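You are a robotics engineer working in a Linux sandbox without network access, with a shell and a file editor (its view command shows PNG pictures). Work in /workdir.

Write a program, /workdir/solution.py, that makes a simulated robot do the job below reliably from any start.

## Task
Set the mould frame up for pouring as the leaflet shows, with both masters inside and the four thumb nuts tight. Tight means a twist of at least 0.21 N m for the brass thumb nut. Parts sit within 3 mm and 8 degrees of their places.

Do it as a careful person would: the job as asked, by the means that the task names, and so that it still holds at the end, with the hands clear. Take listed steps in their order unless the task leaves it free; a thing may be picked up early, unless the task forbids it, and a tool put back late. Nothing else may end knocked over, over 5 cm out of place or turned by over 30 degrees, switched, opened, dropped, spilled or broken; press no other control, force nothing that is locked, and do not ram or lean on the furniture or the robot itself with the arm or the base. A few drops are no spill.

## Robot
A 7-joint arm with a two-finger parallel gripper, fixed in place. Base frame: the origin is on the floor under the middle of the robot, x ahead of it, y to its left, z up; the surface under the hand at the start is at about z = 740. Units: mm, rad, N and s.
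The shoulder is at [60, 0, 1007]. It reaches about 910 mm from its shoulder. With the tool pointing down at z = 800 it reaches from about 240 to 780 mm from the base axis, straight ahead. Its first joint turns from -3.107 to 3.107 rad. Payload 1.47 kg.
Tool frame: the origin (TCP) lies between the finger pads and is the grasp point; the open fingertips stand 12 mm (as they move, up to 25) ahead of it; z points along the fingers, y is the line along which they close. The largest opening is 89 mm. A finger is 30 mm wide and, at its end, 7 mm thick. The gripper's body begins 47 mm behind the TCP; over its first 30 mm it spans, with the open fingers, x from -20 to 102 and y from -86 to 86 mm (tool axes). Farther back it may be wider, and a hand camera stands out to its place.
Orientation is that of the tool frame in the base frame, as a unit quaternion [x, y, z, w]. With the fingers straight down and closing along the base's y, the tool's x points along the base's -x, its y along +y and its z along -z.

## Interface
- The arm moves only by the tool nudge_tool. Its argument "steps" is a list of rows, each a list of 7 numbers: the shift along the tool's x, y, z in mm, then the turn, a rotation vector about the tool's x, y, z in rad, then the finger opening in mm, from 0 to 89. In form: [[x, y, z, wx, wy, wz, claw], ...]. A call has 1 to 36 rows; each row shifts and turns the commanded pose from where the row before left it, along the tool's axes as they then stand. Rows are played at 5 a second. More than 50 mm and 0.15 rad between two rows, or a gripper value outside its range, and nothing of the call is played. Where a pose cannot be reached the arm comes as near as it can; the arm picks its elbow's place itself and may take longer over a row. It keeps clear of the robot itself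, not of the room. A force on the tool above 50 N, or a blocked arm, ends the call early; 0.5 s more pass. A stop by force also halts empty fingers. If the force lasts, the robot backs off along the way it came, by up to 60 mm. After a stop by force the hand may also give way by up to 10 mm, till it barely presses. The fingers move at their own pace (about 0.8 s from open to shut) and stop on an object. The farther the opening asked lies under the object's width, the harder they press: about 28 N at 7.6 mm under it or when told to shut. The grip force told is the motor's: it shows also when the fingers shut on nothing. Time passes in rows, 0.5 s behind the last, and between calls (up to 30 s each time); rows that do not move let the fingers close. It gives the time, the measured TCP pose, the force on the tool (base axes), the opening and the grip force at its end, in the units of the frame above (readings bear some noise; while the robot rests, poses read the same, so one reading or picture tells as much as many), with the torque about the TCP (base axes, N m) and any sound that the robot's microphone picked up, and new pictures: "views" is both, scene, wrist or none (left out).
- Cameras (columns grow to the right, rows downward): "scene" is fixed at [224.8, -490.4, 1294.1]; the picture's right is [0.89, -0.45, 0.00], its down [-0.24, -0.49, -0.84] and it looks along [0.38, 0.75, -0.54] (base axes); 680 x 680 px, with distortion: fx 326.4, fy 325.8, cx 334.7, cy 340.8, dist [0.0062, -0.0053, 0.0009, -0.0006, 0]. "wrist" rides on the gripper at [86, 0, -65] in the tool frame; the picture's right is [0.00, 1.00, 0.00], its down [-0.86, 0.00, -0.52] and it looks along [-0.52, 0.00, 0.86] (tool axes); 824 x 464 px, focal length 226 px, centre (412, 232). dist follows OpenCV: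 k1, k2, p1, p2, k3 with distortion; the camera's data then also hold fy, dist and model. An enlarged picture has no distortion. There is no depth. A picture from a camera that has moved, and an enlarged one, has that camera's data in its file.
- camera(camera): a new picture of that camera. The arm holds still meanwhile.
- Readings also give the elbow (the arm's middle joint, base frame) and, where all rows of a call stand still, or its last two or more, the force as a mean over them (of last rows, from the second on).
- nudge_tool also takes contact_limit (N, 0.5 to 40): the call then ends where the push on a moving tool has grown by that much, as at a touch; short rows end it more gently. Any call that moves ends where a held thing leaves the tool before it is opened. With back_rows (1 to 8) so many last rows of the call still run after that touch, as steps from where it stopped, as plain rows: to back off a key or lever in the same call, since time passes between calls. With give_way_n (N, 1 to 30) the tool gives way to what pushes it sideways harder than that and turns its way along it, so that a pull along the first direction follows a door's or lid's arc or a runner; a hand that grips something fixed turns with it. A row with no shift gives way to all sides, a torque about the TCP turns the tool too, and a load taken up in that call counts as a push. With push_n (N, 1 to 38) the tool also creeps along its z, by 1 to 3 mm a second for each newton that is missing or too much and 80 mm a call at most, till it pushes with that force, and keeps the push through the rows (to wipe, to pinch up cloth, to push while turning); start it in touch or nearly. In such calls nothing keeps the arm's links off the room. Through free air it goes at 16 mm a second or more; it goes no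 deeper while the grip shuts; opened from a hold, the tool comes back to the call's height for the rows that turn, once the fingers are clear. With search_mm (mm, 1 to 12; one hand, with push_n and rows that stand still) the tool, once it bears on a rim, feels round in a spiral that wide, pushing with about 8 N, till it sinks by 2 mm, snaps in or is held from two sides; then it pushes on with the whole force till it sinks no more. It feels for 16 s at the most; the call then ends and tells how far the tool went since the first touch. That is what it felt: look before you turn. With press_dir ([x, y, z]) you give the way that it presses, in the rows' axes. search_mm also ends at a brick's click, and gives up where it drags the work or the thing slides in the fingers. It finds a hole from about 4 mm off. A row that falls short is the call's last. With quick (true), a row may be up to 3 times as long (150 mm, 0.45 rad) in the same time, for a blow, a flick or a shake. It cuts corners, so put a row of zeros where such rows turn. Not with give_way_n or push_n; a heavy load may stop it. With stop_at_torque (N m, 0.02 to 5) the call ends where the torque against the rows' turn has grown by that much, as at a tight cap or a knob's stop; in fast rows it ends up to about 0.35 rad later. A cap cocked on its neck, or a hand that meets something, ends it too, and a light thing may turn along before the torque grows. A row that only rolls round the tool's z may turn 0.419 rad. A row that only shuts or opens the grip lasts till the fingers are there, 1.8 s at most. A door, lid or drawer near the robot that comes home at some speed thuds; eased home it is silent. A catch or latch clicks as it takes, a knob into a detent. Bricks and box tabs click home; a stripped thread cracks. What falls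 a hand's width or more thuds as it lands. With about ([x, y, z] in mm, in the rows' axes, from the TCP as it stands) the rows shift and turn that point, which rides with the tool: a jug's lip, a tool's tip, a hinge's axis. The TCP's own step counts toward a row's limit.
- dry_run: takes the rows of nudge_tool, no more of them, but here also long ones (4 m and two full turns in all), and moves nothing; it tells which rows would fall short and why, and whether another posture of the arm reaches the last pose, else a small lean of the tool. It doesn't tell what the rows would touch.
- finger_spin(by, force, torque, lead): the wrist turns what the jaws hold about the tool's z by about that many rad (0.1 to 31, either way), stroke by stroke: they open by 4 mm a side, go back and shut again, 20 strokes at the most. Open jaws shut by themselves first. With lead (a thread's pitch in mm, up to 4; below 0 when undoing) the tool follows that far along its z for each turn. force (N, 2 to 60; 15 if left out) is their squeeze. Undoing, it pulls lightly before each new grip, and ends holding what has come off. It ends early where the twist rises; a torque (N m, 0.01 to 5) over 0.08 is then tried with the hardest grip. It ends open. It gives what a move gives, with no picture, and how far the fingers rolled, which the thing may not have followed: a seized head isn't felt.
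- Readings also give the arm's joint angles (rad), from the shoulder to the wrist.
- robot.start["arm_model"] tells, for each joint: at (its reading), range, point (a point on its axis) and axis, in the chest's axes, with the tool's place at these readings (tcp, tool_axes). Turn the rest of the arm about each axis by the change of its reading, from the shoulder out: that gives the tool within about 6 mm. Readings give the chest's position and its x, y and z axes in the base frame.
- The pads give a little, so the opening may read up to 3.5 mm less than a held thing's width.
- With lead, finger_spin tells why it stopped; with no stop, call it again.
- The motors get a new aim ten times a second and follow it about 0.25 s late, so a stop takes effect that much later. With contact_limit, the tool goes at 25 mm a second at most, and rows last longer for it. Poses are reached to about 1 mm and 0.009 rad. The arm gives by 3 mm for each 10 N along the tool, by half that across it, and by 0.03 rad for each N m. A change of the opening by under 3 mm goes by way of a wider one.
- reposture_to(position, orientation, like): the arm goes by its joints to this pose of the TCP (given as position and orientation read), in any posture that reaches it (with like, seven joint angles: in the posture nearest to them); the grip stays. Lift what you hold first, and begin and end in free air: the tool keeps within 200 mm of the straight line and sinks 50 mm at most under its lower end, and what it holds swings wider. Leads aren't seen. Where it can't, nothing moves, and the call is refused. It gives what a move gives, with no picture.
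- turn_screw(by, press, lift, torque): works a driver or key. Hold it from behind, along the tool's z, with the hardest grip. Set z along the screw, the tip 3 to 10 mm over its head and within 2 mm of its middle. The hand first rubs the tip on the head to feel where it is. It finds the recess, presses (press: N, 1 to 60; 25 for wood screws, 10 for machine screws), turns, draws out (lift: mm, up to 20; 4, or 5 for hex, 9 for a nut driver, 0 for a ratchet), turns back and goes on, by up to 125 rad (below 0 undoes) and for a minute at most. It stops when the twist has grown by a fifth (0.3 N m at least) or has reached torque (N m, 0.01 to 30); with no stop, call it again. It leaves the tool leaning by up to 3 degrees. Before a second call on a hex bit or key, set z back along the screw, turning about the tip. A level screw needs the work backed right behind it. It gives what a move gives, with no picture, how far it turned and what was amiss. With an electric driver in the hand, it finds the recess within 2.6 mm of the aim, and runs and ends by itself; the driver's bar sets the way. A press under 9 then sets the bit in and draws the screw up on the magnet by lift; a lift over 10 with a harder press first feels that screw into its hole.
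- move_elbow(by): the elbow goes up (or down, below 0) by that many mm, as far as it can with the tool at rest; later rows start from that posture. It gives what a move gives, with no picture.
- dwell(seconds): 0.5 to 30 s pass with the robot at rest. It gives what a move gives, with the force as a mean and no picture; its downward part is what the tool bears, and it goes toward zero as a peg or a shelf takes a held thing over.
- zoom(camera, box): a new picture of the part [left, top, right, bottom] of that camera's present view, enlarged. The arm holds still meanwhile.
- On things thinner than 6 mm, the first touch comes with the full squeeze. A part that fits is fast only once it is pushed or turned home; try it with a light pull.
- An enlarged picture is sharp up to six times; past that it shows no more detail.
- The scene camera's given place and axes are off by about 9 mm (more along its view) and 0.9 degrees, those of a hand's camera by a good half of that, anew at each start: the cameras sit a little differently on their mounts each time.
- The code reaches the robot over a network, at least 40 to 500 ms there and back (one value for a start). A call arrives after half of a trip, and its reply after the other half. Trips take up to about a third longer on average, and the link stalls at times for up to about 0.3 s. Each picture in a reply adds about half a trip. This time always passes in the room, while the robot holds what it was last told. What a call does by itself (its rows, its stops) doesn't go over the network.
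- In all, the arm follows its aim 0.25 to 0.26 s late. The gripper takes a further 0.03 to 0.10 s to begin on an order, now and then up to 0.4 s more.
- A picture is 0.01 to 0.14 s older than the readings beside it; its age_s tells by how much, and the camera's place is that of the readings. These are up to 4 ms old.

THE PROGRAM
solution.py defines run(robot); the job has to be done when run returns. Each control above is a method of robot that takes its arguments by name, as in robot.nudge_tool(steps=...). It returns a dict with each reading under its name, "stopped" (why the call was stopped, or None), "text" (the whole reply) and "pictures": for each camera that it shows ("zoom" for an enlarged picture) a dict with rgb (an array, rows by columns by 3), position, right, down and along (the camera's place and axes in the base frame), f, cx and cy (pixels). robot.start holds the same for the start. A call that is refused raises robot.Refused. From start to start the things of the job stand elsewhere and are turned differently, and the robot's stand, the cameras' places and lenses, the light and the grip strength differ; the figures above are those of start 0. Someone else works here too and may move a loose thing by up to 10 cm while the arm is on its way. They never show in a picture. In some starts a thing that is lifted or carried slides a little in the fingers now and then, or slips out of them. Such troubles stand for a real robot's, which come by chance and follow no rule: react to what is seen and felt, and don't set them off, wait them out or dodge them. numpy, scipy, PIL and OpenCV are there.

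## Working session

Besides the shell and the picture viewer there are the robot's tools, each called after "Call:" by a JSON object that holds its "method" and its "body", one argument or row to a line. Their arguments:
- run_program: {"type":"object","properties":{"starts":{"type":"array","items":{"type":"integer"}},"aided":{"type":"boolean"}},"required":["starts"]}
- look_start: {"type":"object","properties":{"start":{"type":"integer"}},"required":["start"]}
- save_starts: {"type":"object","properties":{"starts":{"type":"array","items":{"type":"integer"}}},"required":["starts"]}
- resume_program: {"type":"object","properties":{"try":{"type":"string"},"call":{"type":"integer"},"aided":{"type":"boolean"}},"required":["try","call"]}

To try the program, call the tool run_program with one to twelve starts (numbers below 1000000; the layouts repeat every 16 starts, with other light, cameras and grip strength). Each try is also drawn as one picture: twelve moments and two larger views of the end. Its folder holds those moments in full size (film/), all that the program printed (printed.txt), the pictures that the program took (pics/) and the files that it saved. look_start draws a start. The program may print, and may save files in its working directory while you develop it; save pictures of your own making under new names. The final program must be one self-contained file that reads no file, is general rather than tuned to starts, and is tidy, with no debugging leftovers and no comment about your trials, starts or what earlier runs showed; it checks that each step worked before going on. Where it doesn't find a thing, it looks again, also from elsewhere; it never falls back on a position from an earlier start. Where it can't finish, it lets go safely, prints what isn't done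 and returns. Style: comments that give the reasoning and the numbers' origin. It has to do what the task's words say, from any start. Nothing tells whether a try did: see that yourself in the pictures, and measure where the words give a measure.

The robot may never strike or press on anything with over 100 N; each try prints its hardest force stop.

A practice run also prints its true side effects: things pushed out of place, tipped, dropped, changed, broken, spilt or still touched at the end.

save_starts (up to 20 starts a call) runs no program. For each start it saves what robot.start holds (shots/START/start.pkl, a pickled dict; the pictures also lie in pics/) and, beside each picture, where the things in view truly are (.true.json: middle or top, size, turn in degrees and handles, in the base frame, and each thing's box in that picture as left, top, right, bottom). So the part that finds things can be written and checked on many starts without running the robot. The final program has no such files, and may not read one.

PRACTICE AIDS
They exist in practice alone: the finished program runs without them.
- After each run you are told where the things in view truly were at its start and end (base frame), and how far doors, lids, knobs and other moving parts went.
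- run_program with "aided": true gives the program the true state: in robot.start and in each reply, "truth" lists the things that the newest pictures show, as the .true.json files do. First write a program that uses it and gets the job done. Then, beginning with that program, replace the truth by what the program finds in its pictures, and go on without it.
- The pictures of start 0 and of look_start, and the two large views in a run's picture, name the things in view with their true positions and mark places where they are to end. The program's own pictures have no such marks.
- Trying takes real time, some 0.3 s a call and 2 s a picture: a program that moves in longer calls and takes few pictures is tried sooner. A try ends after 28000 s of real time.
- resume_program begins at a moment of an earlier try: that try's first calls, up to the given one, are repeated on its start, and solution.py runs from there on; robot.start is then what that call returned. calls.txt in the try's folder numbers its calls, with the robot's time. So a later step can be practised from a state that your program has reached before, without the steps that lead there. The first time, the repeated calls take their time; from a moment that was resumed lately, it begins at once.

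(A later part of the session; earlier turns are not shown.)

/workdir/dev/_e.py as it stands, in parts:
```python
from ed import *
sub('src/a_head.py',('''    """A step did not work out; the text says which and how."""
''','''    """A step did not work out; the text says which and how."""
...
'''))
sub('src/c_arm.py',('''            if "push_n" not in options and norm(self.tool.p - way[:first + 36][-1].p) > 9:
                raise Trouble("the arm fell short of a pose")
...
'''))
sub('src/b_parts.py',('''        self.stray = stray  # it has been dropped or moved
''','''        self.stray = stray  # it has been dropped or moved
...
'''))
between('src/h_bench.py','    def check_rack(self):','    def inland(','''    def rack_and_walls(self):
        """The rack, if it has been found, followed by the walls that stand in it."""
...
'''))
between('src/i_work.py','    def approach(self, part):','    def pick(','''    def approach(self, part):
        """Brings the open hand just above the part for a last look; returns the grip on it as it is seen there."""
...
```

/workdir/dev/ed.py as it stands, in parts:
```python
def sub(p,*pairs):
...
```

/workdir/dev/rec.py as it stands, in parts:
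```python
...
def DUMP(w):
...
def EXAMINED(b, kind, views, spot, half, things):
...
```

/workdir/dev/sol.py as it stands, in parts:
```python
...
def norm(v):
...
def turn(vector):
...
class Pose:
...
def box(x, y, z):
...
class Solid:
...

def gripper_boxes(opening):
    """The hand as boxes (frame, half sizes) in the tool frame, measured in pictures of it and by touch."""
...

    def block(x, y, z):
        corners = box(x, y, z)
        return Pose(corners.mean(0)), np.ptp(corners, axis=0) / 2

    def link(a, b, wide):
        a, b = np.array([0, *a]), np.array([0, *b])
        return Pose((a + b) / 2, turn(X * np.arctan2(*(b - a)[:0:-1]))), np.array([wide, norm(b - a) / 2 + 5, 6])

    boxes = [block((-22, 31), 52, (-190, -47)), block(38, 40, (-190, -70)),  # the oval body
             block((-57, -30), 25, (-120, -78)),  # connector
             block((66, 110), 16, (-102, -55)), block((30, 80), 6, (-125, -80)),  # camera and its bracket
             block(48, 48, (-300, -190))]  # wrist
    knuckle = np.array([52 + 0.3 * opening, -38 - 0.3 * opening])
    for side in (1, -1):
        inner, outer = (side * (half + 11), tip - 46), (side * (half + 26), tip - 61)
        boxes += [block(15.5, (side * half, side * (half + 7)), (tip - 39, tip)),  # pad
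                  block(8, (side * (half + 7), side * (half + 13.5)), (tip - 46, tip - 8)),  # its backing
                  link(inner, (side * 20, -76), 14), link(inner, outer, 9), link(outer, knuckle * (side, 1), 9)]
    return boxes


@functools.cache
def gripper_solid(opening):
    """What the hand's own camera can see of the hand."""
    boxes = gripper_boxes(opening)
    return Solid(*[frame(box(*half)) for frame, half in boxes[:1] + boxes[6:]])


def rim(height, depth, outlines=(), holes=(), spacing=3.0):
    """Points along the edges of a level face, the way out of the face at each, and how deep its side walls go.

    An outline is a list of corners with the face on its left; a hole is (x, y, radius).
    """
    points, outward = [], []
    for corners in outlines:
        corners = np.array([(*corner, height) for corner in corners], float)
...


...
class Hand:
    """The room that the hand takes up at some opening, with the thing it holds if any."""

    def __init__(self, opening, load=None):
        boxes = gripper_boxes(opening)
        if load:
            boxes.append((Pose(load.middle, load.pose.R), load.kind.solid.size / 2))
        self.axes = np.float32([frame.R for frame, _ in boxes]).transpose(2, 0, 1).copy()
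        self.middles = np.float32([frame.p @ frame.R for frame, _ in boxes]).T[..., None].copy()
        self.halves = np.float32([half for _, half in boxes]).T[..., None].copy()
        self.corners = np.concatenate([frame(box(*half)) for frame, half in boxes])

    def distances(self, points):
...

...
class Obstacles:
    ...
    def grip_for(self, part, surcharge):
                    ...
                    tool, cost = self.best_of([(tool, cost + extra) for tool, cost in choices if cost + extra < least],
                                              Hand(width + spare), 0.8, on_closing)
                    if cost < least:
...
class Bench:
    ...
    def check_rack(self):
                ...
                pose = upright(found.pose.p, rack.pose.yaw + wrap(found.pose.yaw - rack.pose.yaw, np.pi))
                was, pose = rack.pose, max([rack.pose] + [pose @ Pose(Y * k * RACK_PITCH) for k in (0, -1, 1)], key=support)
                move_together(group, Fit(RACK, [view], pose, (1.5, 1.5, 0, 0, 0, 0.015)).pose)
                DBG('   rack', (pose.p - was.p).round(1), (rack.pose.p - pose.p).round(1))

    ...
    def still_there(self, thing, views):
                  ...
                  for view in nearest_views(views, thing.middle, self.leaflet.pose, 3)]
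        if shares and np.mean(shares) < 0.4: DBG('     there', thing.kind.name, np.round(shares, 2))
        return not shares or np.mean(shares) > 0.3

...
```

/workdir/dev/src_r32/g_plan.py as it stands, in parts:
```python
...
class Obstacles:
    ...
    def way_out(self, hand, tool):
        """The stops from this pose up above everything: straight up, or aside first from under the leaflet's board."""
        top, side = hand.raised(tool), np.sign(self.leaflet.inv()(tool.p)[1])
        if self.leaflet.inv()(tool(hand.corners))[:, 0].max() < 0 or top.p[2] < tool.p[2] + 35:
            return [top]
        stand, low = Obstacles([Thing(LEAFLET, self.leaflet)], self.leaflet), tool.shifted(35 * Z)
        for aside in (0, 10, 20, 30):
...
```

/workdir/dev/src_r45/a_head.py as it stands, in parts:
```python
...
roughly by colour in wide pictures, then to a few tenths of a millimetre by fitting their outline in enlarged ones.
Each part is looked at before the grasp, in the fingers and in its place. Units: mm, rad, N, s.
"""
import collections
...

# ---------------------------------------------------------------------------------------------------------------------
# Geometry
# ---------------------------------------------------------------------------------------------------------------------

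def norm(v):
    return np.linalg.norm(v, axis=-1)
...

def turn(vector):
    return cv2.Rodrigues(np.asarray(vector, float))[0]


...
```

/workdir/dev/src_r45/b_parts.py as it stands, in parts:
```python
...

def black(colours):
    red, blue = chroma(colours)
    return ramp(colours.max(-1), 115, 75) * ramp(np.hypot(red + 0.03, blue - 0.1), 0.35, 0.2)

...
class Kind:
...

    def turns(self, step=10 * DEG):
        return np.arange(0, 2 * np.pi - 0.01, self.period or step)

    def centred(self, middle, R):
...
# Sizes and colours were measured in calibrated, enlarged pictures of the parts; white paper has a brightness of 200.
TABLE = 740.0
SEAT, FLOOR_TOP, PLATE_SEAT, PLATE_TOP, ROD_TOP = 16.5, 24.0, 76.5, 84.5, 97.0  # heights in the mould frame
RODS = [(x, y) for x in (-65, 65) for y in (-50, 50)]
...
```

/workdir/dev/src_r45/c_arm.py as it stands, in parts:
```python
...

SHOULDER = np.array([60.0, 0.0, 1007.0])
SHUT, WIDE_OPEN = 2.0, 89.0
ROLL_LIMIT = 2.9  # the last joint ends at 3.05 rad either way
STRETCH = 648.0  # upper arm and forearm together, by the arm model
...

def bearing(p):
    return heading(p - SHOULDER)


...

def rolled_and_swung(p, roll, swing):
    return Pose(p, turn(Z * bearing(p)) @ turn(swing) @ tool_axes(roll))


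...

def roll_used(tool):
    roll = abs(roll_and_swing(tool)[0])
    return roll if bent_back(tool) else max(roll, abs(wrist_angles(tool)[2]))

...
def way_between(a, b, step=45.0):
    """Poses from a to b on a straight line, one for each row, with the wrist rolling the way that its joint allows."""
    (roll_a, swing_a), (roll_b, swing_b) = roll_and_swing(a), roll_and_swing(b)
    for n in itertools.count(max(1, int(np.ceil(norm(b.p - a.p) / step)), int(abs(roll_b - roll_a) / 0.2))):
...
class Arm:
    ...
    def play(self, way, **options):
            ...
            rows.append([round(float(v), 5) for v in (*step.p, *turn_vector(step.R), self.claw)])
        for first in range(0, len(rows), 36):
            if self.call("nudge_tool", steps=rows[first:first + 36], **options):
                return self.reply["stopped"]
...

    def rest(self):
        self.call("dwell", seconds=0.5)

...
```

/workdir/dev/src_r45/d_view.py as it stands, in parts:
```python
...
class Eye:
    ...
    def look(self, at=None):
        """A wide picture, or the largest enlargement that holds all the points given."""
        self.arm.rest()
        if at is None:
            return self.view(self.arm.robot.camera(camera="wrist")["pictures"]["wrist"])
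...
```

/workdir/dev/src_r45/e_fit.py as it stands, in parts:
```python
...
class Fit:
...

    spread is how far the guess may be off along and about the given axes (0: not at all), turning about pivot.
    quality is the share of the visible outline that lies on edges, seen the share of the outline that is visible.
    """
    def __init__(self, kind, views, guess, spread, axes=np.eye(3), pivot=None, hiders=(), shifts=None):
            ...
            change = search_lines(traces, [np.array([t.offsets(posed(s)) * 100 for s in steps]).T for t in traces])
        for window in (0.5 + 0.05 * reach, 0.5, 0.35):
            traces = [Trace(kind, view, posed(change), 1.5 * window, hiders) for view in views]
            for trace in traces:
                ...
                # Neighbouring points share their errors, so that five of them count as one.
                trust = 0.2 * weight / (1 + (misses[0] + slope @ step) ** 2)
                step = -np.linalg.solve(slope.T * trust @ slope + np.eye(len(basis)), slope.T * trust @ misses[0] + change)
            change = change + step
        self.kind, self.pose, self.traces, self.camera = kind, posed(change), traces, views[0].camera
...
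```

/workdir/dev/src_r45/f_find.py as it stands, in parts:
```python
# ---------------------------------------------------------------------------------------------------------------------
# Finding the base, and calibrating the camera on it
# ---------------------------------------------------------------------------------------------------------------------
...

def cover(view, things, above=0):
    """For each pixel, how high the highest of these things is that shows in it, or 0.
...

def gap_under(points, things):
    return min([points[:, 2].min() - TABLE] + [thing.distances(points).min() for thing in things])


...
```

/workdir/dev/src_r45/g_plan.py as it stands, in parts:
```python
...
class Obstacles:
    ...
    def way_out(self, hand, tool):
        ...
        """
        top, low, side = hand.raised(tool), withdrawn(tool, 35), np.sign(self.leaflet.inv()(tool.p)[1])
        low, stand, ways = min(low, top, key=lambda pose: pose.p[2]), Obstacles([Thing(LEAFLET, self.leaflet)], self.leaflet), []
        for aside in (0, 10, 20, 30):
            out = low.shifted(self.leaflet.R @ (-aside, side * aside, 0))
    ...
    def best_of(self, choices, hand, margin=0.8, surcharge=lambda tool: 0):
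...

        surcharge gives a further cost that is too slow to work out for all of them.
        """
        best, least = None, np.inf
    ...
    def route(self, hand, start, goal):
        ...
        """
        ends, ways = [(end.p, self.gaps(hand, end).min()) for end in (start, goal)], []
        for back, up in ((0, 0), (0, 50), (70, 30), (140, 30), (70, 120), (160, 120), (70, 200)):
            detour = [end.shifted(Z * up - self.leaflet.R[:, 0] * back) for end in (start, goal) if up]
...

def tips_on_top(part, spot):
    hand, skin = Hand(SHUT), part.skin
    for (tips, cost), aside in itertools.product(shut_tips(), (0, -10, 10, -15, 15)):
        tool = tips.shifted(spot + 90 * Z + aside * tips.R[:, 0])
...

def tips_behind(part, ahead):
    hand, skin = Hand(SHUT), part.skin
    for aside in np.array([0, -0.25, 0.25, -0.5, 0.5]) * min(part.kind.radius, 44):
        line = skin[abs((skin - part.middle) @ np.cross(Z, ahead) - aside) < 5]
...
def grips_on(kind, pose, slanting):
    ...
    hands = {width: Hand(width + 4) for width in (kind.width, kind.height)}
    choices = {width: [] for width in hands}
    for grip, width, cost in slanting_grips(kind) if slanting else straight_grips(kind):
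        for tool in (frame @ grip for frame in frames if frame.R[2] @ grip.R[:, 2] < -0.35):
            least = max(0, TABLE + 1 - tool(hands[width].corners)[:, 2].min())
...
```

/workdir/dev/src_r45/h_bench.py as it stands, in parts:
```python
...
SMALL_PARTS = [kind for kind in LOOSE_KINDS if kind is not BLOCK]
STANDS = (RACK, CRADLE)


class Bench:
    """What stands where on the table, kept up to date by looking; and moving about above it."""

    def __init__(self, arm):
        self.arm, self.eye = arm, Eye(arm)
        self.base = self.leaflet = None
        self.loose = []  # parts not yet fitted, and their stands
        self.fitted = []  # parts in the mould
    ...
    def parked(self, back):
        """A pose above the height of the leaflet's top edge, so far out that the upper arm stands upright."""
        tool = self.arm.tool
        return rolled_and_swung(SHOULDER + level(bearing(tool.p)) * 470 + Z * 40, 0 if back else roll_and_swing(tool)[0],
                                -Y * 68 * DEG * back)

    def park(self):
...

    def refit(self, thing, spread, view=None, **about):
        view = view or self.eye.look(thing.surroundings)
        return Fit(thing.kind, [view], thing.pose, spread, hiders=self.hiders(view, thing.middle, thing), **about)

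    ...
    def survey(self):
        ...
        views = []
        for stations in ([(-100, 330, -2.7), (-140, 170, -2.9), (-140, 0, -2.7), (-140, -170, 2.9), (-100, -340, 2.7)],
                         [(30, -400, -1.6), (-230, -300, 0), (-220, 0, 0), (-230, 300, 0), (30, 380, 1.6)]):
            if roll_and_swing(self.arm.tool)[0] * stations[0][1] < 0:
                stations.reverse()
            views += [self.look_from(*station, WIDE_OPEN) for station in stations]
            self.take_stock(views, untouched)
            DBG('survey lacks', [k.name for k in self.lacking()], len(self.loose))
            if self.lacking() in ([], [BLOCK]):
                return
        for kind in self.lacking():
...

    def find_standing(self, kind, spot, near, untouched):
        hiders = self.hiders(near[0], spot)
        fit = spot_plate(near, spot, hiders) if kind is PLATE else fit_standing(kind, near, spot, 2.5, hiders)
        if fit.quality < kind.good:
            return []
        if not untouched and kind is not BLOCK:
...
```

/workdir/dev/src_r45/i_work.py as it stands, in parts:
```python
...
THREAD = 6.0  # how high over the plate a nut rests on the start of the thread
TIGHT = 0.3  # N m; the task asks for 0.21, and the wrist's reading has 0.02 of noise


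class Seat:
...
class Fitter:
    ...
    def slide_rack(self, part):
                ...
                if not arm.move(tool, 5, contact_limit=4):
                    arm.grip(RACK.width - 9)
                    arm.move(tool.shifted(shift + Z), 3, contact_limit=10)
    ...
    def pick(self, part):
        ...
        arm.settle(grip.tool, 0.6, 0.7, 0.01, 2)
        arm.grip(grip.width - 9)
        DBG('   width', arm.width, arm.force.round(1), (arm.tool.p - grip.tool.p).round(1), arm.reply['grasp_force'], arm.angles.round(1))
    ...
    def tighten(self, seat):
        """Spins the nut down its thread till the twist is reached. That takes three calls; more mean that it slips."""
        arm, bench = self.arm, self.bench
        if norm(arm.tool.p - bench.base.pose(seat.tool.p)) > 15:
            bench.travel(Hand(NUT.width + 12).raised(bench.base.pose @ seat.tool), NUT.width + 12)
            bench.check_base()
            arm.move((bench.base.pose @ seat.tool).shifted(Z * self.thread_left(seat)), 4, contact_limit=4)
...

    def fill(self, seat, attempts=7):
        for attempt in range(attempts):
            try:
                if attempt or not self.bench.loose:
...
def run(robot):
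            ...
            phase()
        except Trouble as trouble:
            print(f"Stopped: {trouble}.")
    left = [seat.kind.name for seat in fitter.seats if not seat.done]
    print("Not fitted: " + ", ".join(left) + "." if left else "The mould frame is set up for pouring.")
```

```bash
cd /workdir
cat dev/ed.py; cd dev; python3 - <<'EOF'
import re
p='src/b_parts.py'; s=open(p).read()
a=s.index('def gripper_boxes'); b=s.index('def rim(')
s=s[:a]+'''def block(x, y, z):
    """A box as its frame and its half sizes."""
    corners = box(x, y, z)
    return Pose(corners.mean(0)), np.ptp(corners, axis=0) / 2


# The hand as boxes in the tool frame: from the robot's description, and measured in pictures of it and by touch.
BODY_BOXES = [block((-22, 31), 52, (-190, -47)), block(38, 40, (-190, -70)),  # the oval body
              block((-57, -30), 25, (-120, -78)),  # connector
              block((66, 110), 16, (-102, -55)), block((30, 80), 6, (-125, -80)),  # camera and its bracket
              block(48, 48, (-300, -190))]  # wrist


def finger_boxes(opening):
    def link(a, b, wide):
        a, b = np.array([0, *a]), np.array([0, *b])
        return Pose((a + b) / 2, turn(X * np.arctan2(*(b - a)[:0:-1]))), np.array([wide, norm(b - a) / 2 + 5, 6])

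    tip, half, boxes = tip_reach(opening), opening / 2, []
    knuckle = np.array([52 + 0.3 * opening, -38 - 0.3 * opening])
    for side in (1, -1):
        inner, outer = (side * (half + 11), tip - 46), (side * (half + 26), tip - 61)
        boxes += [block(15.5, (side * half, side * (half + 7)), (tip - 39, tip)),  # pad
                  block(8, (side * (half + 7), side * (half + 13.5)), (tip - 46, tip - 8)),  # its backing
                  link(inner, (side * 20, -76), 14), link(inner, outer, 9), link(outer, knuckle * (side, 1), 9)]
    return boxes


@functools.cache
def gripper_solid(opening):
    """What the hand's own camera can see of the hand."""
    return Solid(*[frame(box(*half)) for frame, half in BODY_BOXES[:1] + finger_boxes(opening)])


'''+s[b:]
open(p,'w').write(s)
p='src/g_plan.py'; s=open(p).read()
s=s.replace('''    """The room that the hand takes up at some opening, with the thing it holds if any."""

    def __init__(self, opening, load=None):
        boxes = gripper_boxes(opening)
''','''    """The room that the hand takes up at some opening, with the thing it holds if any.

    Its body is known less exactly than its fingers; slack is how much farther that is to keep from things.
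    """

    def __init__(self, opening, load=None, slack=0):
        boxes = BODY_BOXES + finger_boxes(opening)
''')
s=s.replace('''        self.corners = np.concatenate([frame(box(*half)) for frame, half in boxes])
''','''        self.halves[:, :len(BODY_BOXES)] += slack
        self.corners = np.concatenate([frame(box(*half)) for frame, half in boxes])
''')
s=s.replace("Hand(width + spare), 0.8, on_closing)","Hand(width + spare, slack=3 * slanting), 0.8, on_closing)")
open(p,'w').write(s)
EOF
grep -n gripper_boxes src/*.py *.py | grep -v sol.py; ./build.sh; cat o_plan.py; cat t_drop.py t_small.py
```

```text
def sub(p,*pairs):
    p='/workdir/dev/'+p; s=open(p).read()
    for a,b in pairs:
        assert s.count(a)==1,(p,a,s.count(a))
        s=s.replace(a,b)
    open(p,'w').write(s)
def between(p,a,b,new):
    p='/workdir/dev/'+p; s=open(p).read(); assert s.count(a)==1,(p,a,s.count(a))
    i=s.index(a); j=s.index(b,i+1) if b else len(s)
    open(p,'w').write(s[:i]+new+s[j:])
2442 solution.py
from survio import *
from o_map import bench_of
import time
for run in sys.argv[1:]:
    b=bench_of(rundir(run).split('/')[-1]+'/cal.pkl'); out=[]; t0=time.time()
    for seat in leaflet_steps():
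        c=[t for t in b.loose if t.kind is seat.kind]
        if not c: out.append('none '+seat.kind.name); continue
        part=min(c,key=lambda t:norm(t.middle-SHOULDER))
        ob=b.obstacles(part)
        g=b.grip_for(part)
        if g:
            tool,op=g.tool,g.opening; gap=ob.gaps(Hand(op),tool)[1:].min()
            if tool.lean<3.1 or gap<4 or ob.way_out(Hand(op),tool)[1]<15: out.append(f"{part.kind.name[-4:]} t{180-tool.lean/DEG:.0f} h{wrap(tool.yaw-b.leaflet.pose.yaw)/DEG:.0f} gap{gap:.1f} w{norm(wrist_point(tool)-SHOULDER):.0f} op{op:.0f} n{len(ob.way_out(Hand(op),tool)[0])} lg{ob.way_out(Hand(op),tool)[1]:.0f} B{bent_back(tool):d};")
        else: out.append('NO GRIP '+part.kind.name)
        b.loose.remove(part)
        kind=seat.kind; hold=straight_grips(kind)[0][0].inv()
        tools = [b.base.pose @ seat.pose @ upright(Z * 3, yaw) @ hold.inv() for yaw in kind.turns()]
        if kind is NUT: tools = [tool for tool in tools if 0.5 < roll_and_swing(tool)[0] < 1.4]
        if b.obstacles().best_of([(tool, 0) for tool in tools], Hand(kind.width + 6))[0] is None: out.append('NO PLACE '+kind.name)
        b.fitted.append(Thing(kind,b.base.pose@seat.pose))
    print(run,*out,round(time.time()-t0),flush=True)

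# ---- test harness: lets parts fall on purpose, to practise the recovery ----
_ODDS = {'blue key': .05, 'acorn master': .1, 'toadstool master': .1, 'corner post': .12, 'short wall': .55, 'long wall': .55, 'top plate': .7, 'thumb nut': .8, 'funnel': .8}
_D = dict(rng=None, calls=None, arm=None)
_pick0, _play0, _fill0 = Fitter.pick, Arm.play, Fitter.fill
def _pick1(s, part):
    if _D['rng'] is None: _D['rng'] = np.random.default_rng(int(abs(s.bench.eye.mount.p.sum()) * 1000))
    _D['calls'] = None
    fresh = not part.stray
    _pick0(s, part)
    if fresh and _D['rng'].random() < _ODDS[part.kind.name]:
        _D['calls'], _D['w'] = _D['rng'].choice(3, p=[.4, .45, .15]), s
def _play1(s, way, **o):
    if _D['calls'] is not None and len(way) >= 2 and _D['w'].bench.load and 'push_n' not in o:
        _D['calls'] -= 1
        if _D['calls'] < 0:
            _D['calls'] = None
            k = int(_D['rng'].integers(0, len(way))); load = _D['w'].bench.load
            way = (way + [way[-1]] * 3)[:k + 3]; rows = []
            for i, (a, b) in enumerate(zip([s.tool] + way, way)):
                st = a.inv() @ b
                rows.append([round(float(v), 5) for v in (*st.p, *turn_vector(st.R), load.width + 4 if i >= k else s.claw)])
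            s.call('nudge_tool', steps=rows[:36]); s.grip(s.claw)
            DBG('DROPPED', load.kind.name, 'from', way[k](load.middle).round(), 'in mould frame', _D['w'].bench.base.pose.inv()(way[k](load.middle)).round())
            s.reply = dict(s.reply, stopped='harness: the held thing left the tool')
            return s.reply['stopped']
    return _play0(s, way, **o)
def _fill1(s, seat):
    if seat.kind is NUT and sum(t.kind is NUT and t.done for t in s.seats) >= 2: return
    try: _fill0(s, seat, 3)
    except Trouble as t:
        DBG('GAVE UP', seat.kind.name, t); _D['lost'] = _D.get('lost', 0) + 1
        if _D['lost'] > 1 or seat.kind in (POST, PLATE): raise
        if s.bench.holds(): s.arm.grip(60); s.bench.load = None
        if seat.kind in s.bench.lacking():
            seat.kind.count -= 1
Fitter.pick, Arm.play, Fitter.fill = _pick1, _play1, _fill1
_ODDS = dict.fromkeys(_ODDS, 0); _ODDS.update({'blue key': .45, 'acorn master': .6, 'toadstool master': .6, 'corner post': .4})
def _fill2(s, seat):
    if seat.kind in WALLS: s.check_contents(); raise Trouble('harness ends')
    try: _fill0(s, seat, 3)
    except Trouble as t:
        DBG('GAVE UP', seat.kind.name, t); raise
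Fitter.fill = _fill2
```

```bash
cd /workdir/dev; python3 - <<'EOF'
from ed import *
sub('src/h_bench.py',
 ("""                was, pose = rack.pose, max([rack.pose] + [pose @ Pose(Y * k * RACK_PITCH) for k in (0, -1, 1)], key=support)
""","""                pose = max([rack.pose] + [pose @ Pose(Y * k * RACK_PITCH) for k in (0, -1, 1)], key=support)
"""),
 ("DBG('   rack', (pose.p - was.p).round(1), (rack.pose.p - pose.p).round(1))","DBG('   rack', rack.pose.p.round(1))"),
 ("""        if shares and np.mean(shares) < 0.4: DBG('     there', thing.kind.name, np.round(shares, 2))
""",""))
EOF
cat > build.sh <<'EOF'
#!/bin/bash
# usage: build.sh [final | extra files...]
cd /workdir
cat dev/src/*.py > dev/sol.py
grep -vE '^\s*(DBG|DUMP|EXAMINED)\(' dev/sol.py > dev/final.py
if [ "$1" = final ]; then cp dev/final.py solution.py; else cat dev/sol.py "$@" dev/rec.py > solution.py; fi
echo 'DBG = print' >> dev/sol.py
python3 -m py_compile solution.py dev/final.py && wc -l solution.py
EOF
./build.sh; awk 'length>120{print FILENAME":"FNR": "$0}' final.py; python3 -m pyflakes final.py; python3 -m pycodestyle --max-line-length=120 final.py 2>&1 | head -3
python3 - <<'EOF'
import re,collections,ast
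s=open('/workdir/dev/final.py').read(); t=ast.parse(s)
defs=collections.Counter(); uses=collections.Counter()
for n in ast.walk(t):
    if isinstance(n,(ast.FunctionDef,ast.ClassDef)): defs[n.name]+=1
    elif isinstance(n,ast.Name): (defs if isinstance(n.ctx,ast.Store) else uses)[n.id]+=1
    elif isinstance(n,ast.Attribute): (defs if isinstance(n.ctx,ast.Store) else uses)[n.attr]+=1
print('unused',[d for d in defs if not uses[d]])
for f in ast.walk(t):
    if isinstance(f,ast.FunctionDef):
        st={n.id for n in ast.walk(f) if isinstance(n,ast.Name) and isinstance(n.ctx,ast.Store)}|{a.arg for a in f.args.args}
        ld={n.id for n in ast.walk(f) if isinstance(n,ast.Name) and isinstance(n.ctx,ast.Load)}
        if st-ld-{'_','self'}: print(f.name,st-ld)
EOF
(OMP_NUM_THREADS=1 timeout 560 python3 o_plan.py 45_48 45_49 45_50 45_51 45_52 45_53 45_54 45_55 > /tmp/p1.txt 2>&1 & OMP_NUM_THREADS=1 timeout 560 python3 o_plan.py 45_56 45_57 45_58 45_59 37_44 37_45 37_46 37_47 > /tmp/p2.txt 2>&1; wait); cut -c1-420 /tmp/p1.txt /tmp/p2.txt
```

```text
2441 solution.py
final.py:884:                 step = -np.linalg.solve(slope.T * trust @ slope + np.eye(len(basis)), slope.T * trust @ misses[0] + change)
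final.py:1084:         layers = np.dstack([like * np.where(free, 1, 0.5), cover(view, things), view.open_part * free]).astype(np.float32)
final.py:1143:         return Fit(kind, views, pose, size * np.r_[1, 1, 1, tilt, tilt, tilt * bool(kind.period)], pose.R, hiders=hiders)
final.py:1289:         low, stand, ways = min(low, top, key=lambda pose: pose.p[2]), Obstacles([Thing(LEAFLET, self.leaflet)], self.leaflet), []
final.py:1389:             share = min(self.gaps(hand, pose).min() / min(12, *[0.8 * gap + norm(pose.p - p) / 15 + 0.1 for p, gap in ends])
final.py:1467:                                for lift in (least, least + 2.5) if lift < (min(3.6, kind.girth / 3) if slanting else 5.5)]
final.py:1540:         return rolled_and_swung(SHOULDER + level(bearing(tool.p)) * 470 + Z * 40, 0 if back else roll_and_swing(tool)[0],
final.py:1587:         for roll, tilt, distance, aside in ((2.7, 0, 300, 0), (2.7, 0, 200, 60), (1.57, -0.3, 210, 0), (1.0, 0.3, 190, -50),
final.py:1663:             wide = self.look_from(-140, self.leaflet.pose.inv()(mark.middle)[1], np.copysign(2.7, roll_and_swing(self.arm.tool)[0]))
final.py:1793:         """Finds the things that stand on the table. Once the work has begun, one in a new place may have fallen over."""
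final.py:1803:                         found = self.find_rack(spot) if kind is RACK else self.find_standing(kind, spot, near, untouched)
final.py:1839:         """Looks for a dropped part wherever there is more of its colour than is accounted for, and where it was last."""
final.py:2067:             slid = Fit(kind, [view], guess.shifted(-down * Z), (aside, 0.3, slide, kind.wobble, swing, roll), axes, pivot)
python3.13: No module named pycodestyle
unused ['run', '__init__', '__call__', '__matmul__', '_', 'total']
likely_spots {'total'}
45_48  key t12 h-39 gap25.0 w605 op28 n1 lg25 B0; 2
45_49 1
45_50  nut t20 h-180 gap5.4 w596 op42 n1 lg11 B0; nnel t0 h140 gap8.7 w547 op54 n1 lg13 B0; 3
45_51  nut t12 h-150 gap4.0 w620 op42 n1 lg13 B0; nnel t12 h141 gap12.6 w634 op54 n1 lg16 B0; 5
45_52 nnel t0 h90 gap7.0 w557 op54 n1 lg7 B0; 1
45_53 post t28 h43 gap10.8 w642 op36 n1 lg17 B0; 1
45_54 nnel t0 h90 gap7.0 w566 op54 n1 lg7 B0; 1
45_55 post t28 h55 gap25.0 w626 op36 n1 lg25 B0;  nut t28 h-116 gap14.5 w633 op42 n1 lg9 B0; 5
45_56  key t0 h-105 gap3.5 w591 op28 n1 lg12 B0;  nut t12 h27 gap19.7 w626 op42 n1 lg25 B0;  nut t12 h-27 gap25.0 w610 op42 n1 lg25 B0; 2
45_57  nut t0 h-44 gap14.0 w635 op42 n1 lg12 B0; 1
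45_58  key t12 h-96 gap13.8 w633 op28 n1 lg15 B0; 4
45_59  nut t0 h-45 gap13.4 w633 op42 n1 lg11 B0; 1
37_44  nut t12 h-141 gap6.7 w615 op42 n1 lg11 B0; nnel t20 h138 gap11.7 w639 op54 n1 lg12 B0; 5
37_45  key t0 h-90 gap7.2 w635 op28 n1 lg7 B0;  nut t12 h-60 gap15.7 w620 op42 n1 lg25 B0; nnel t0 h130 gap5.7 w559 op54 n1 lg14 B0; 2
37_46  key t68 h13 gap8.6 w647 op28 n3 lg5 B0;  nut t45 h-20 gap25.0 w635 op42 n1 lg25 B0; nnel t36 h52 gap23.8 w634 op54 n1 lg25 B0; 11
37_47  key t0 h-90 gap2.9 w544 op28 n1 lg8 B0;  key t12 h-93 gap10.1 w605 op28 n1 lg10 B0; nnel t0 h130 gap7.1 w639 op54 n3 lg12 B0; 7
python3.13: No module named pyflakes
```

```bash
cd /workdir; ls pics | head -20
```

```text
leaf.png
m.png
m1.png
m2.png
m3.png
s1.png
w1.png
w2.png
```

View /workdir/runs/045_start50/film.png

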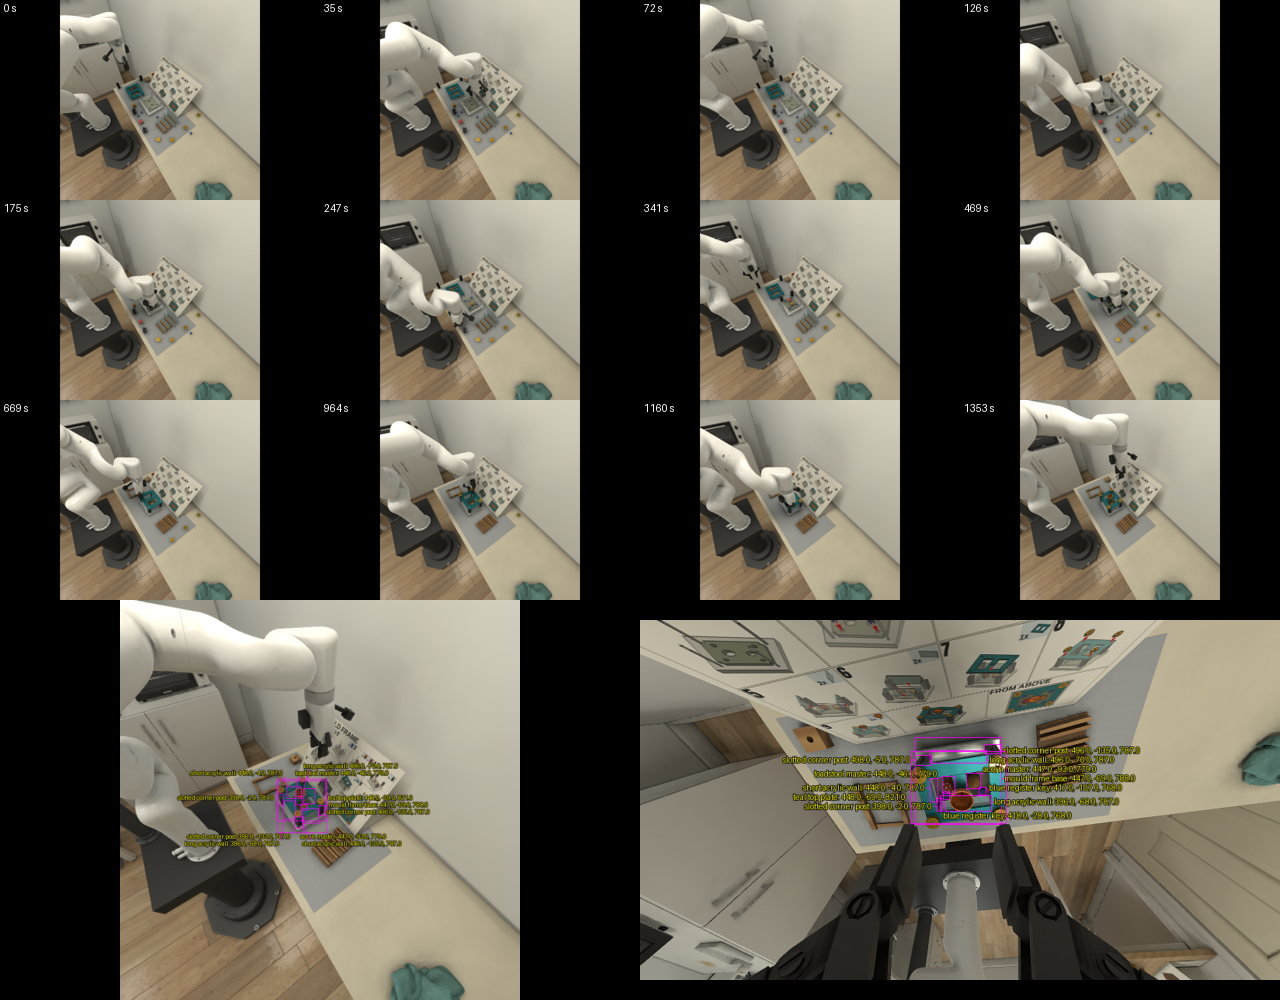

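```bash
cd /workdir/dev; python3 - <<'EOF'
from ed import *
sub('src/a_head.py',
 ('''Each part is looked at before the grasp, in the fingers and in its place. Units: mm, rad, N, s.
''','''Each part is looked at before the grasp, in the fingers and in its place, and the last millimetres are done by touch.
A part that has been moved or has slipped out is looked for anew, stood upright if need be, and tried again.

Units: mm, rad, N, s.
'''),
 ('''def turn(vector):
''','''def turn(vector):
    """The rotation matrix for a rotation vector."""
'''))
sub('src/b_parts.py',
 ('''def black(colours):
''','''def black(colours):
    """Under half as bright as white paper, and all but colourless."""
'''),
 ('''    def turns(self, step=10 * DEG):
''','''    def turns(self, step=10 * DEG):
        """The turns about its z axis that leave it looking the same; for a round one, in such steps."""
'''),
 ('''TABLE = 740.0
''','''TABLE = 740.0  # from the robot's description
'''))
sub('src/c_arm.py',
 ('''SHOULDER = np.array([60.0, 0.0, 1007.0])
SHUT, WIDE_OPEN = 2.0, 89.0
''','''SHOULDER = np.array([60.0, 0.0, 1007.0])  # from the robot's description
SHUT, WIDE_OPEN = 2.0, 89.0  # finger openings; the first keeps the empty pads from squeezing each other
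'''),
 ('''def bearing(p):
''','''def bearing(p):
    """The heading of a point as seen from the shoulder."""
'''),
 ('''def rolled_and_swung(p, roll, swing):
''','''def rolled_and_swung(p, roll, swing):
    """The reverse of roll_and_swing, for the tool at this place."""
'''),
 ('''def roll_used(tool):
''','''def roll_used(tool):
    """How far the last joint is from the middle of its range."""
'''),
 ('''    """Poses from a to b on a straight line, one for each row, with the wrist rolling the way that its joint allows."""
''','''    """Poses from a to b on a straight line, with the wrist rolling the way that its joint allows.

    There is one for each row, which may shift the tool by 50 mm and turn it by 0.15 rad.
    """
'''),
 ('''        for first in range(0, len(rows), 36):
''','''        for first in range(0, len(rows), 36):  # a call takes 36 rows
'''),
 ('''        self.arm.rest()
        if at is None:''','''        self.arm.rest()  # a picture is up to 0.14 s older than the pose that goes with it
        if at is None:''') if False else ('''    def rest(self):
''','''    def rest(self):
'''))
sub('src/d_view.py',
 ('''        self.arm.rest()
''','''        self.arm.rest()  # a picture is up to 0.14 s older than the pose that goes with it
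'''))
sub('src/e_fit.py',
 ('''                trust = 0.2 * weight / (1 + (misses[0] + slope @ step) ** 2)
                step = -np.linalg.solve(slope.T * trust @ slope + np.eye(len(basis)), slope.T * trust @ misses[0] + change)
''','''                pull = slope.T * 0.2 * weight / (1 + (misses[0] + slope @ step) ** 2)
                step = -np.linalg.solve(pull @ slope + np.eye(len(basis)), pull @ misses[0] + change)
'''),
 ('''    spread is how far the guess may be off along and about the given axes (0: not at all), turning about pivot.
''','''    spread is how far the guess may be off along and about the given axes (0: not at all), turning about pivot;
    shifts gives other directions for the first three.
'''),
 ('''        for window in (0.5 + 0.05 * reach, 0.5, 0.35):
''','''        for window in (0.5 + 0.05 * reach, 0.5, 0.35):  # robust least squares on the edges within so many mm
'''))
sub('src/f_find.py',
 ('''        layers = np.dstack([like * np.where(free, 1, 0.5), cover(view, things), view.open_part * free]).astype(np.float32)
        like, top, free = cv2.split(cv2.remap(layers, view.project(grid).astype(np.float32), None, cv2.INTER_NEAREST))
''','''        layers = np.float32(np.dstack([like * np.where(free, 1, 0.5), cover(view, things), view.open_part * free]))
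        like, top, free = cv2.split(cv2.remap(layers, view.project(grid).astype(np.float32), None, cv2.INTER_NEAREST))
        # A view in which a cell may be hidden says little about it either way.
'''),
 ('''        return Fit(kind, views, pose, size * np.r_[1, 1, 1, tilt, tilt, tilt * bool(kind.period)], pose.R, hiders=hiders)
''','''        spread = size * np.r_[1, 1, 1, tilt, tilt, tilt * bool(kind.period)]
        return Fit(kind, views, pose, spread, pose.R, hiders=hiders)
'''),
 ('''def cover(view, things, above=0):''','''# ---------------------------------------------------------------------------------------------------------------------
# Finding the parts
# ---------------------------------------------------------------------------------------------------------------------

def cover(view, things, above=0):'''),
 ('''# Finding the base, and calibrating the camera on it''','''# Finding the base and the leaflet, and calibrating the camera'''),
 ('''def gap_under(points, things):
''','''def gap_under(points, things):
    """How near the points come to the table or to one of the things; below 0 if they are sunk in."""
'''))
sub('src/g_plan.py',
 ('''        top, low, side = hand.raised(tool), withdrawn(tool, 35), np.sign(self.leaflet.inv()(tool.p)[1])
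        low, stand, ways = min(low, top, key=lambda pose: pose.p[2]), Obstacles([Thing(LEAFLET, self.leaflet)], self.leaflet), []
''','''        top, side = hand.raised(tool), np.sign(self.leaflet.inv()(tool.p)[1])
        low = min(withdrawn(tool, 35), top, key=lambda pose: pose.p[2])
        stand, ways = Obstacles([Thing(LEAFLET, self.leaflet)], self.leaflet), []
'''),
 ('''        ends, ways = [(end.p, self.gaps(hand, end).min()) for end in (start, goal)], []
''','''        def wanted(pose):
            return min(12, *[0.8 * gap + norm(pose.p - p) / 15 + 0.1 for p, gap in ends])

        ends, ways = [(end.p, self.gaps(hand, end).min()) for end in (start, goal)], []
'''),
 ('''            share = min(self.gaps(hand, pose).min() / min(12, *[0.8 * gap + norm(pose.p - p) / 15 + 0.1 for p, gap in ends])
                        for pose in way_through(stops, 15))
''','''            share = min(self.gaps(hand, pose).min() / wanted(pose) for pose in way_through(stops, 15))
'''),
 ('''    choices = {width: [] for width in hands}
''','''    choices = {width: [] for width in hands}
    most = min(3.6, kind.girth / 3) if slanting else 5.5  # lifted farther, the pads would hold too little of it
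'''),
 ('''if lift < (min(3.6, kind.girth / 3) if slanting else 5.5)]''','''if lift < most]'''),
 ('''        surcharge gives a further cost that is too slow to work out for all of them.
''','''        A cost of 1 is as bad as passing something with 1 mm to spare. surcharge gives a further cost that is too slow
        to work out for all of them.
'''),
 ('''def tips_on_top(part, spot):
''','''def tips_on_top(part, spot):
    """Tool poses with the shut fingertips resting on the part over this spot, and a cost for each."""
'''),
 ('''def tips_behind(part, ahead):
''','''def tips_behind(part, ahead):
    """Tool poses from which the shut fingertips can push the part this way, and a cost for each."""
'''))
sub('src/h_bench.py',
 ('''        tool = self.arm.tool
        return rolled_and_swung(SHOULDER + level(bearing(tool.p)) * 470 + Z * 40, 0 if back else roll_and_swing(tool)[0],
                                -Y * 68 * DEG * back)
''','''        tool = self.arm.tool
        roll, swing = (0, -Y * 68 * DEG) if back else (roll_and_swing(tool)[0], np.zeros(3))
        return rolled_and_swung(SHOULDER + level(bearing(tool.p)) * 470 + Z * 40, roll, swing)
'''),
 ('''        for roll, tilt, distance, aside in ((2.7, 0, 300, 0), (2.7, 0, 200, 60), (1.57, -0.3, 210, 0), (1.0, 0.3, 190, -50),
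                                            (0, 0.45, 220, 0), (-1.57, 0.5, 200, 0), (-1.2, 0, 200, -50),
                                            (-2.7, 0, 200, -60), (-2.7, -0.15, 290, 0)):
''','''        for roll, tilt, distance, aside in CALIBRATION_VIEWS:
'''),
 ('''STANDS = (RACK, CRADLE)
''','''STANDS = (RACK, CRADLE)

# The hand's roll and tilt, its distance and a shift aside. Rolls tell the camera's place across the tool, tilts and
# distances its place along it.
CALIBRATION_VIEWS = [(2.7, 0, 300, 0), (2.7, 0, 200, 60), (1.57, -0.3, 210, 0), (1.0, 0.3, 190, -50), (0, 0.45, 220, 0),
                     (-1.57, 0.5, 200, 0), (-1.2, 0, 200, -50), (-2.7, 0, 200, -60), (-2.7, -0.15, 290, 0)]
# Two rounds of overlapping wide views over all that the arm reaches: depth, side and heading in the leaflet's frame.
SURVEY_ROUNDS = [[(-100, 330, -2.7), (-140, 170, -2.9), (-140, 0, -2.7), (-140, -170, 2.9), (-100, -340, 2.7)],
                 [(30, -400, -1.6), (-230, -300, 0), (-220, 0, 0), (-230, 300, 0), (30, 380, 1.6)]]
'''),
 ('''        for stations in ([(-100, 330, -2.7), (-140, 170, -2.9), (-140, 0, -2.7), (-140, -170, 2.9), (-100, -340, 2.7)],
                         [(30, -400, -1.6), (-230, -300, 0), (-220, 0, 0), (-230, 300, 0), (30, 380, 1.6)]):
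            if roll_and_swing(self.arm.tool)[0] * stations[0][1] < 0:
                stations.reverse()
''','''        for stations in SURVEY_ROUNDS:
            if roll_and_swing(self.arm.tool)[0] * stations[0][1] < 0:  # this saves the wrist a whole turn
                stations = stations[::-1]
'''),
 ('''            if self.lacking() in ([], [BLOCK]):
''','''            if self.lacking() in ([], [BLOCK]):  # the block is no part of the mould
'''),
 ('''            wide = self.look_from(-140, self.leaflet.pose.inv()(mark.middle)[1], np.copysign(2.7, roll_and_swing(self.arm.tool)[0]))
''','''            yaw = np.copysign(2.7, roll_and_swing(self.arm.tool)[0])
            wide = self.look_from(-140, self.leaflet.pose.inv()(mark.middle)[1], yaw)
'''),
 ('''"""Finds the things that stand on the table. Once the work has begun, one in a new place may have fallen over."""''',
  '''"""Finds the things that stand on the table. Once the work has begun, one in a new place may have toppled."""'''),
 ('''                        found = self.find_rack(spot) if kind is RACK else self.find_standing(kind, spot, near, untouched)
''','''                        found = self.find_standing(kind, spot, near, untouched)
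'''),
 ('''    def find_standing(self, kind, spot, near, untouched):
''','''    def find_standing(self, kind, spot, near, untouched):
        """A list of the thing of this kind that the near views show at the spot, with what belongs to it, if any."""
        if kind is RACK:
            return self.find_rack(spot)
'''),
 ('''"""Looks for a dropped part wherever there is more of its colour than is accounted for, and where it was last."""''',
  '''"""Looks for a dropped part wherever more of its colour shows than is accounted for, and where it was last."""'''),
 ('''    def refit(self, thing, spread, view=None, **about):
''','''    def refit(self, thing, spread, view=None, **about):
        """A new fit of a thing that is about where it was last seen."""
'''))
sub('src/i_work.py',
 ('''            slid = Fit(kind, [view], guess.shifted(-down * Z), (aside, 0.3, slide, kind.wobble, swing, roll), axes, pivot)
''','''            spread = aside, 0.3, slide, kind.wobble, swing, roll
            slid = Fit(kind, [view], guess.shifted(-down * Z), spread, axes, pivot)
'''),
 ('''TIGHT = 0.3  # N m; the task asks for 0.21, and the wrist's reading has 0.02 of noise
''','''TIGHT = 0.3  # N m; the task asks for 0.21, and the wrist's reading has 0.02 of noise
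SQUEEZE = 9.0  # the fingers press hardest when told to go 7.6 mm or more under a thing's width
'''),
 ('arm.grip(RACK.width - 9)','arm.grip(RACK.width - SQUEEZE)'),
 ('arm.grip(grip.width - 9)','arm.grip(grip.width - SQUEEZE)'),
 ('''        """Spins the nut down its thread till the twist is reached. That takes three calls; more mean that it slips."""
''','''        """Spins the nut down its thread till the twist is reached.

        That takes three calls. More mean that the pads slide on it; then a little less twist is asked for.
        """
'''),
 ('''    def fill(self, seat, attempts=7):
''','''    def fill(self, seat, attempts=7):
        """Fetches, fits and checks one part. After a trouble, the next attempt goes on from what has been achieved."""
'''),
 ('''        except Trouble as trouble:
            print(f"Stopped: {trouble}.")
''','''        except Exception as trouble:  # whatever has gone wrong, the hand still has to let go and stand clear
            print(f"Stopped: {trouble}.")
            DBG(_tb.format_exc() if not isinstance(trouble, Trouble) else '')
'''))
EOF
./build.sh; awk 'length>120{print FILENAME":"FNR": "$0}' final.py; grep -n -i -E "trial|start [0-9]|earlier|run [0-9]|debug|DBG|truth" final.py; grep -n "#" final.py | grep -v -- '-----' | cut -d'#' -f2- | wc -l; diff <(cat src_r45/*.py) <(cat src/*.py) | grep -c '^[<>]'; cat t_walls.py
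```

```text
2485 solution.py
135
167
_ODDS = dict.fromkeys(_ODDS, 0); _ODDS.update({'short wall': .8, 'long wall': .8})
def _fill2(s, seat):
    if seat.kind is PLATE: raise Trouble('harness ends')
    try: _fill0(s, seat, 4)
    except Trouble as t:
        DBG('GAVE UP', seat.kind.name, t); raise
Fitter.fill = _fill2
```

```bash
cd /workdir; grep -l Traceback runs/0[34]*/out.txt; cat > dev/t_late.py <<'EOF'
_ODDS = dict.fromkeys(_ODDS, 0); _ODDS.update({'top plate': .6, 'thumb nut': .8, 'funnel': .9})
def _fill2(s, seat):
    if seat.kind is NUT and sum(t.kind is NUT and t.done for t in s.seats) >= 2: return
    try: _fill0(s, seat, 5)
    except Trouble as t:
        DBG('GAVE UP', seat.kind.name, t); raise
Fitter.fill = _fill2
EOF
dev/build.sh dev/t_drop.py dev/t_late.py
```

```text
runs/036_start7/out.txt
runs/042_start0/out.txt
runs/048_start48/out.txt
2529 solution.py
```

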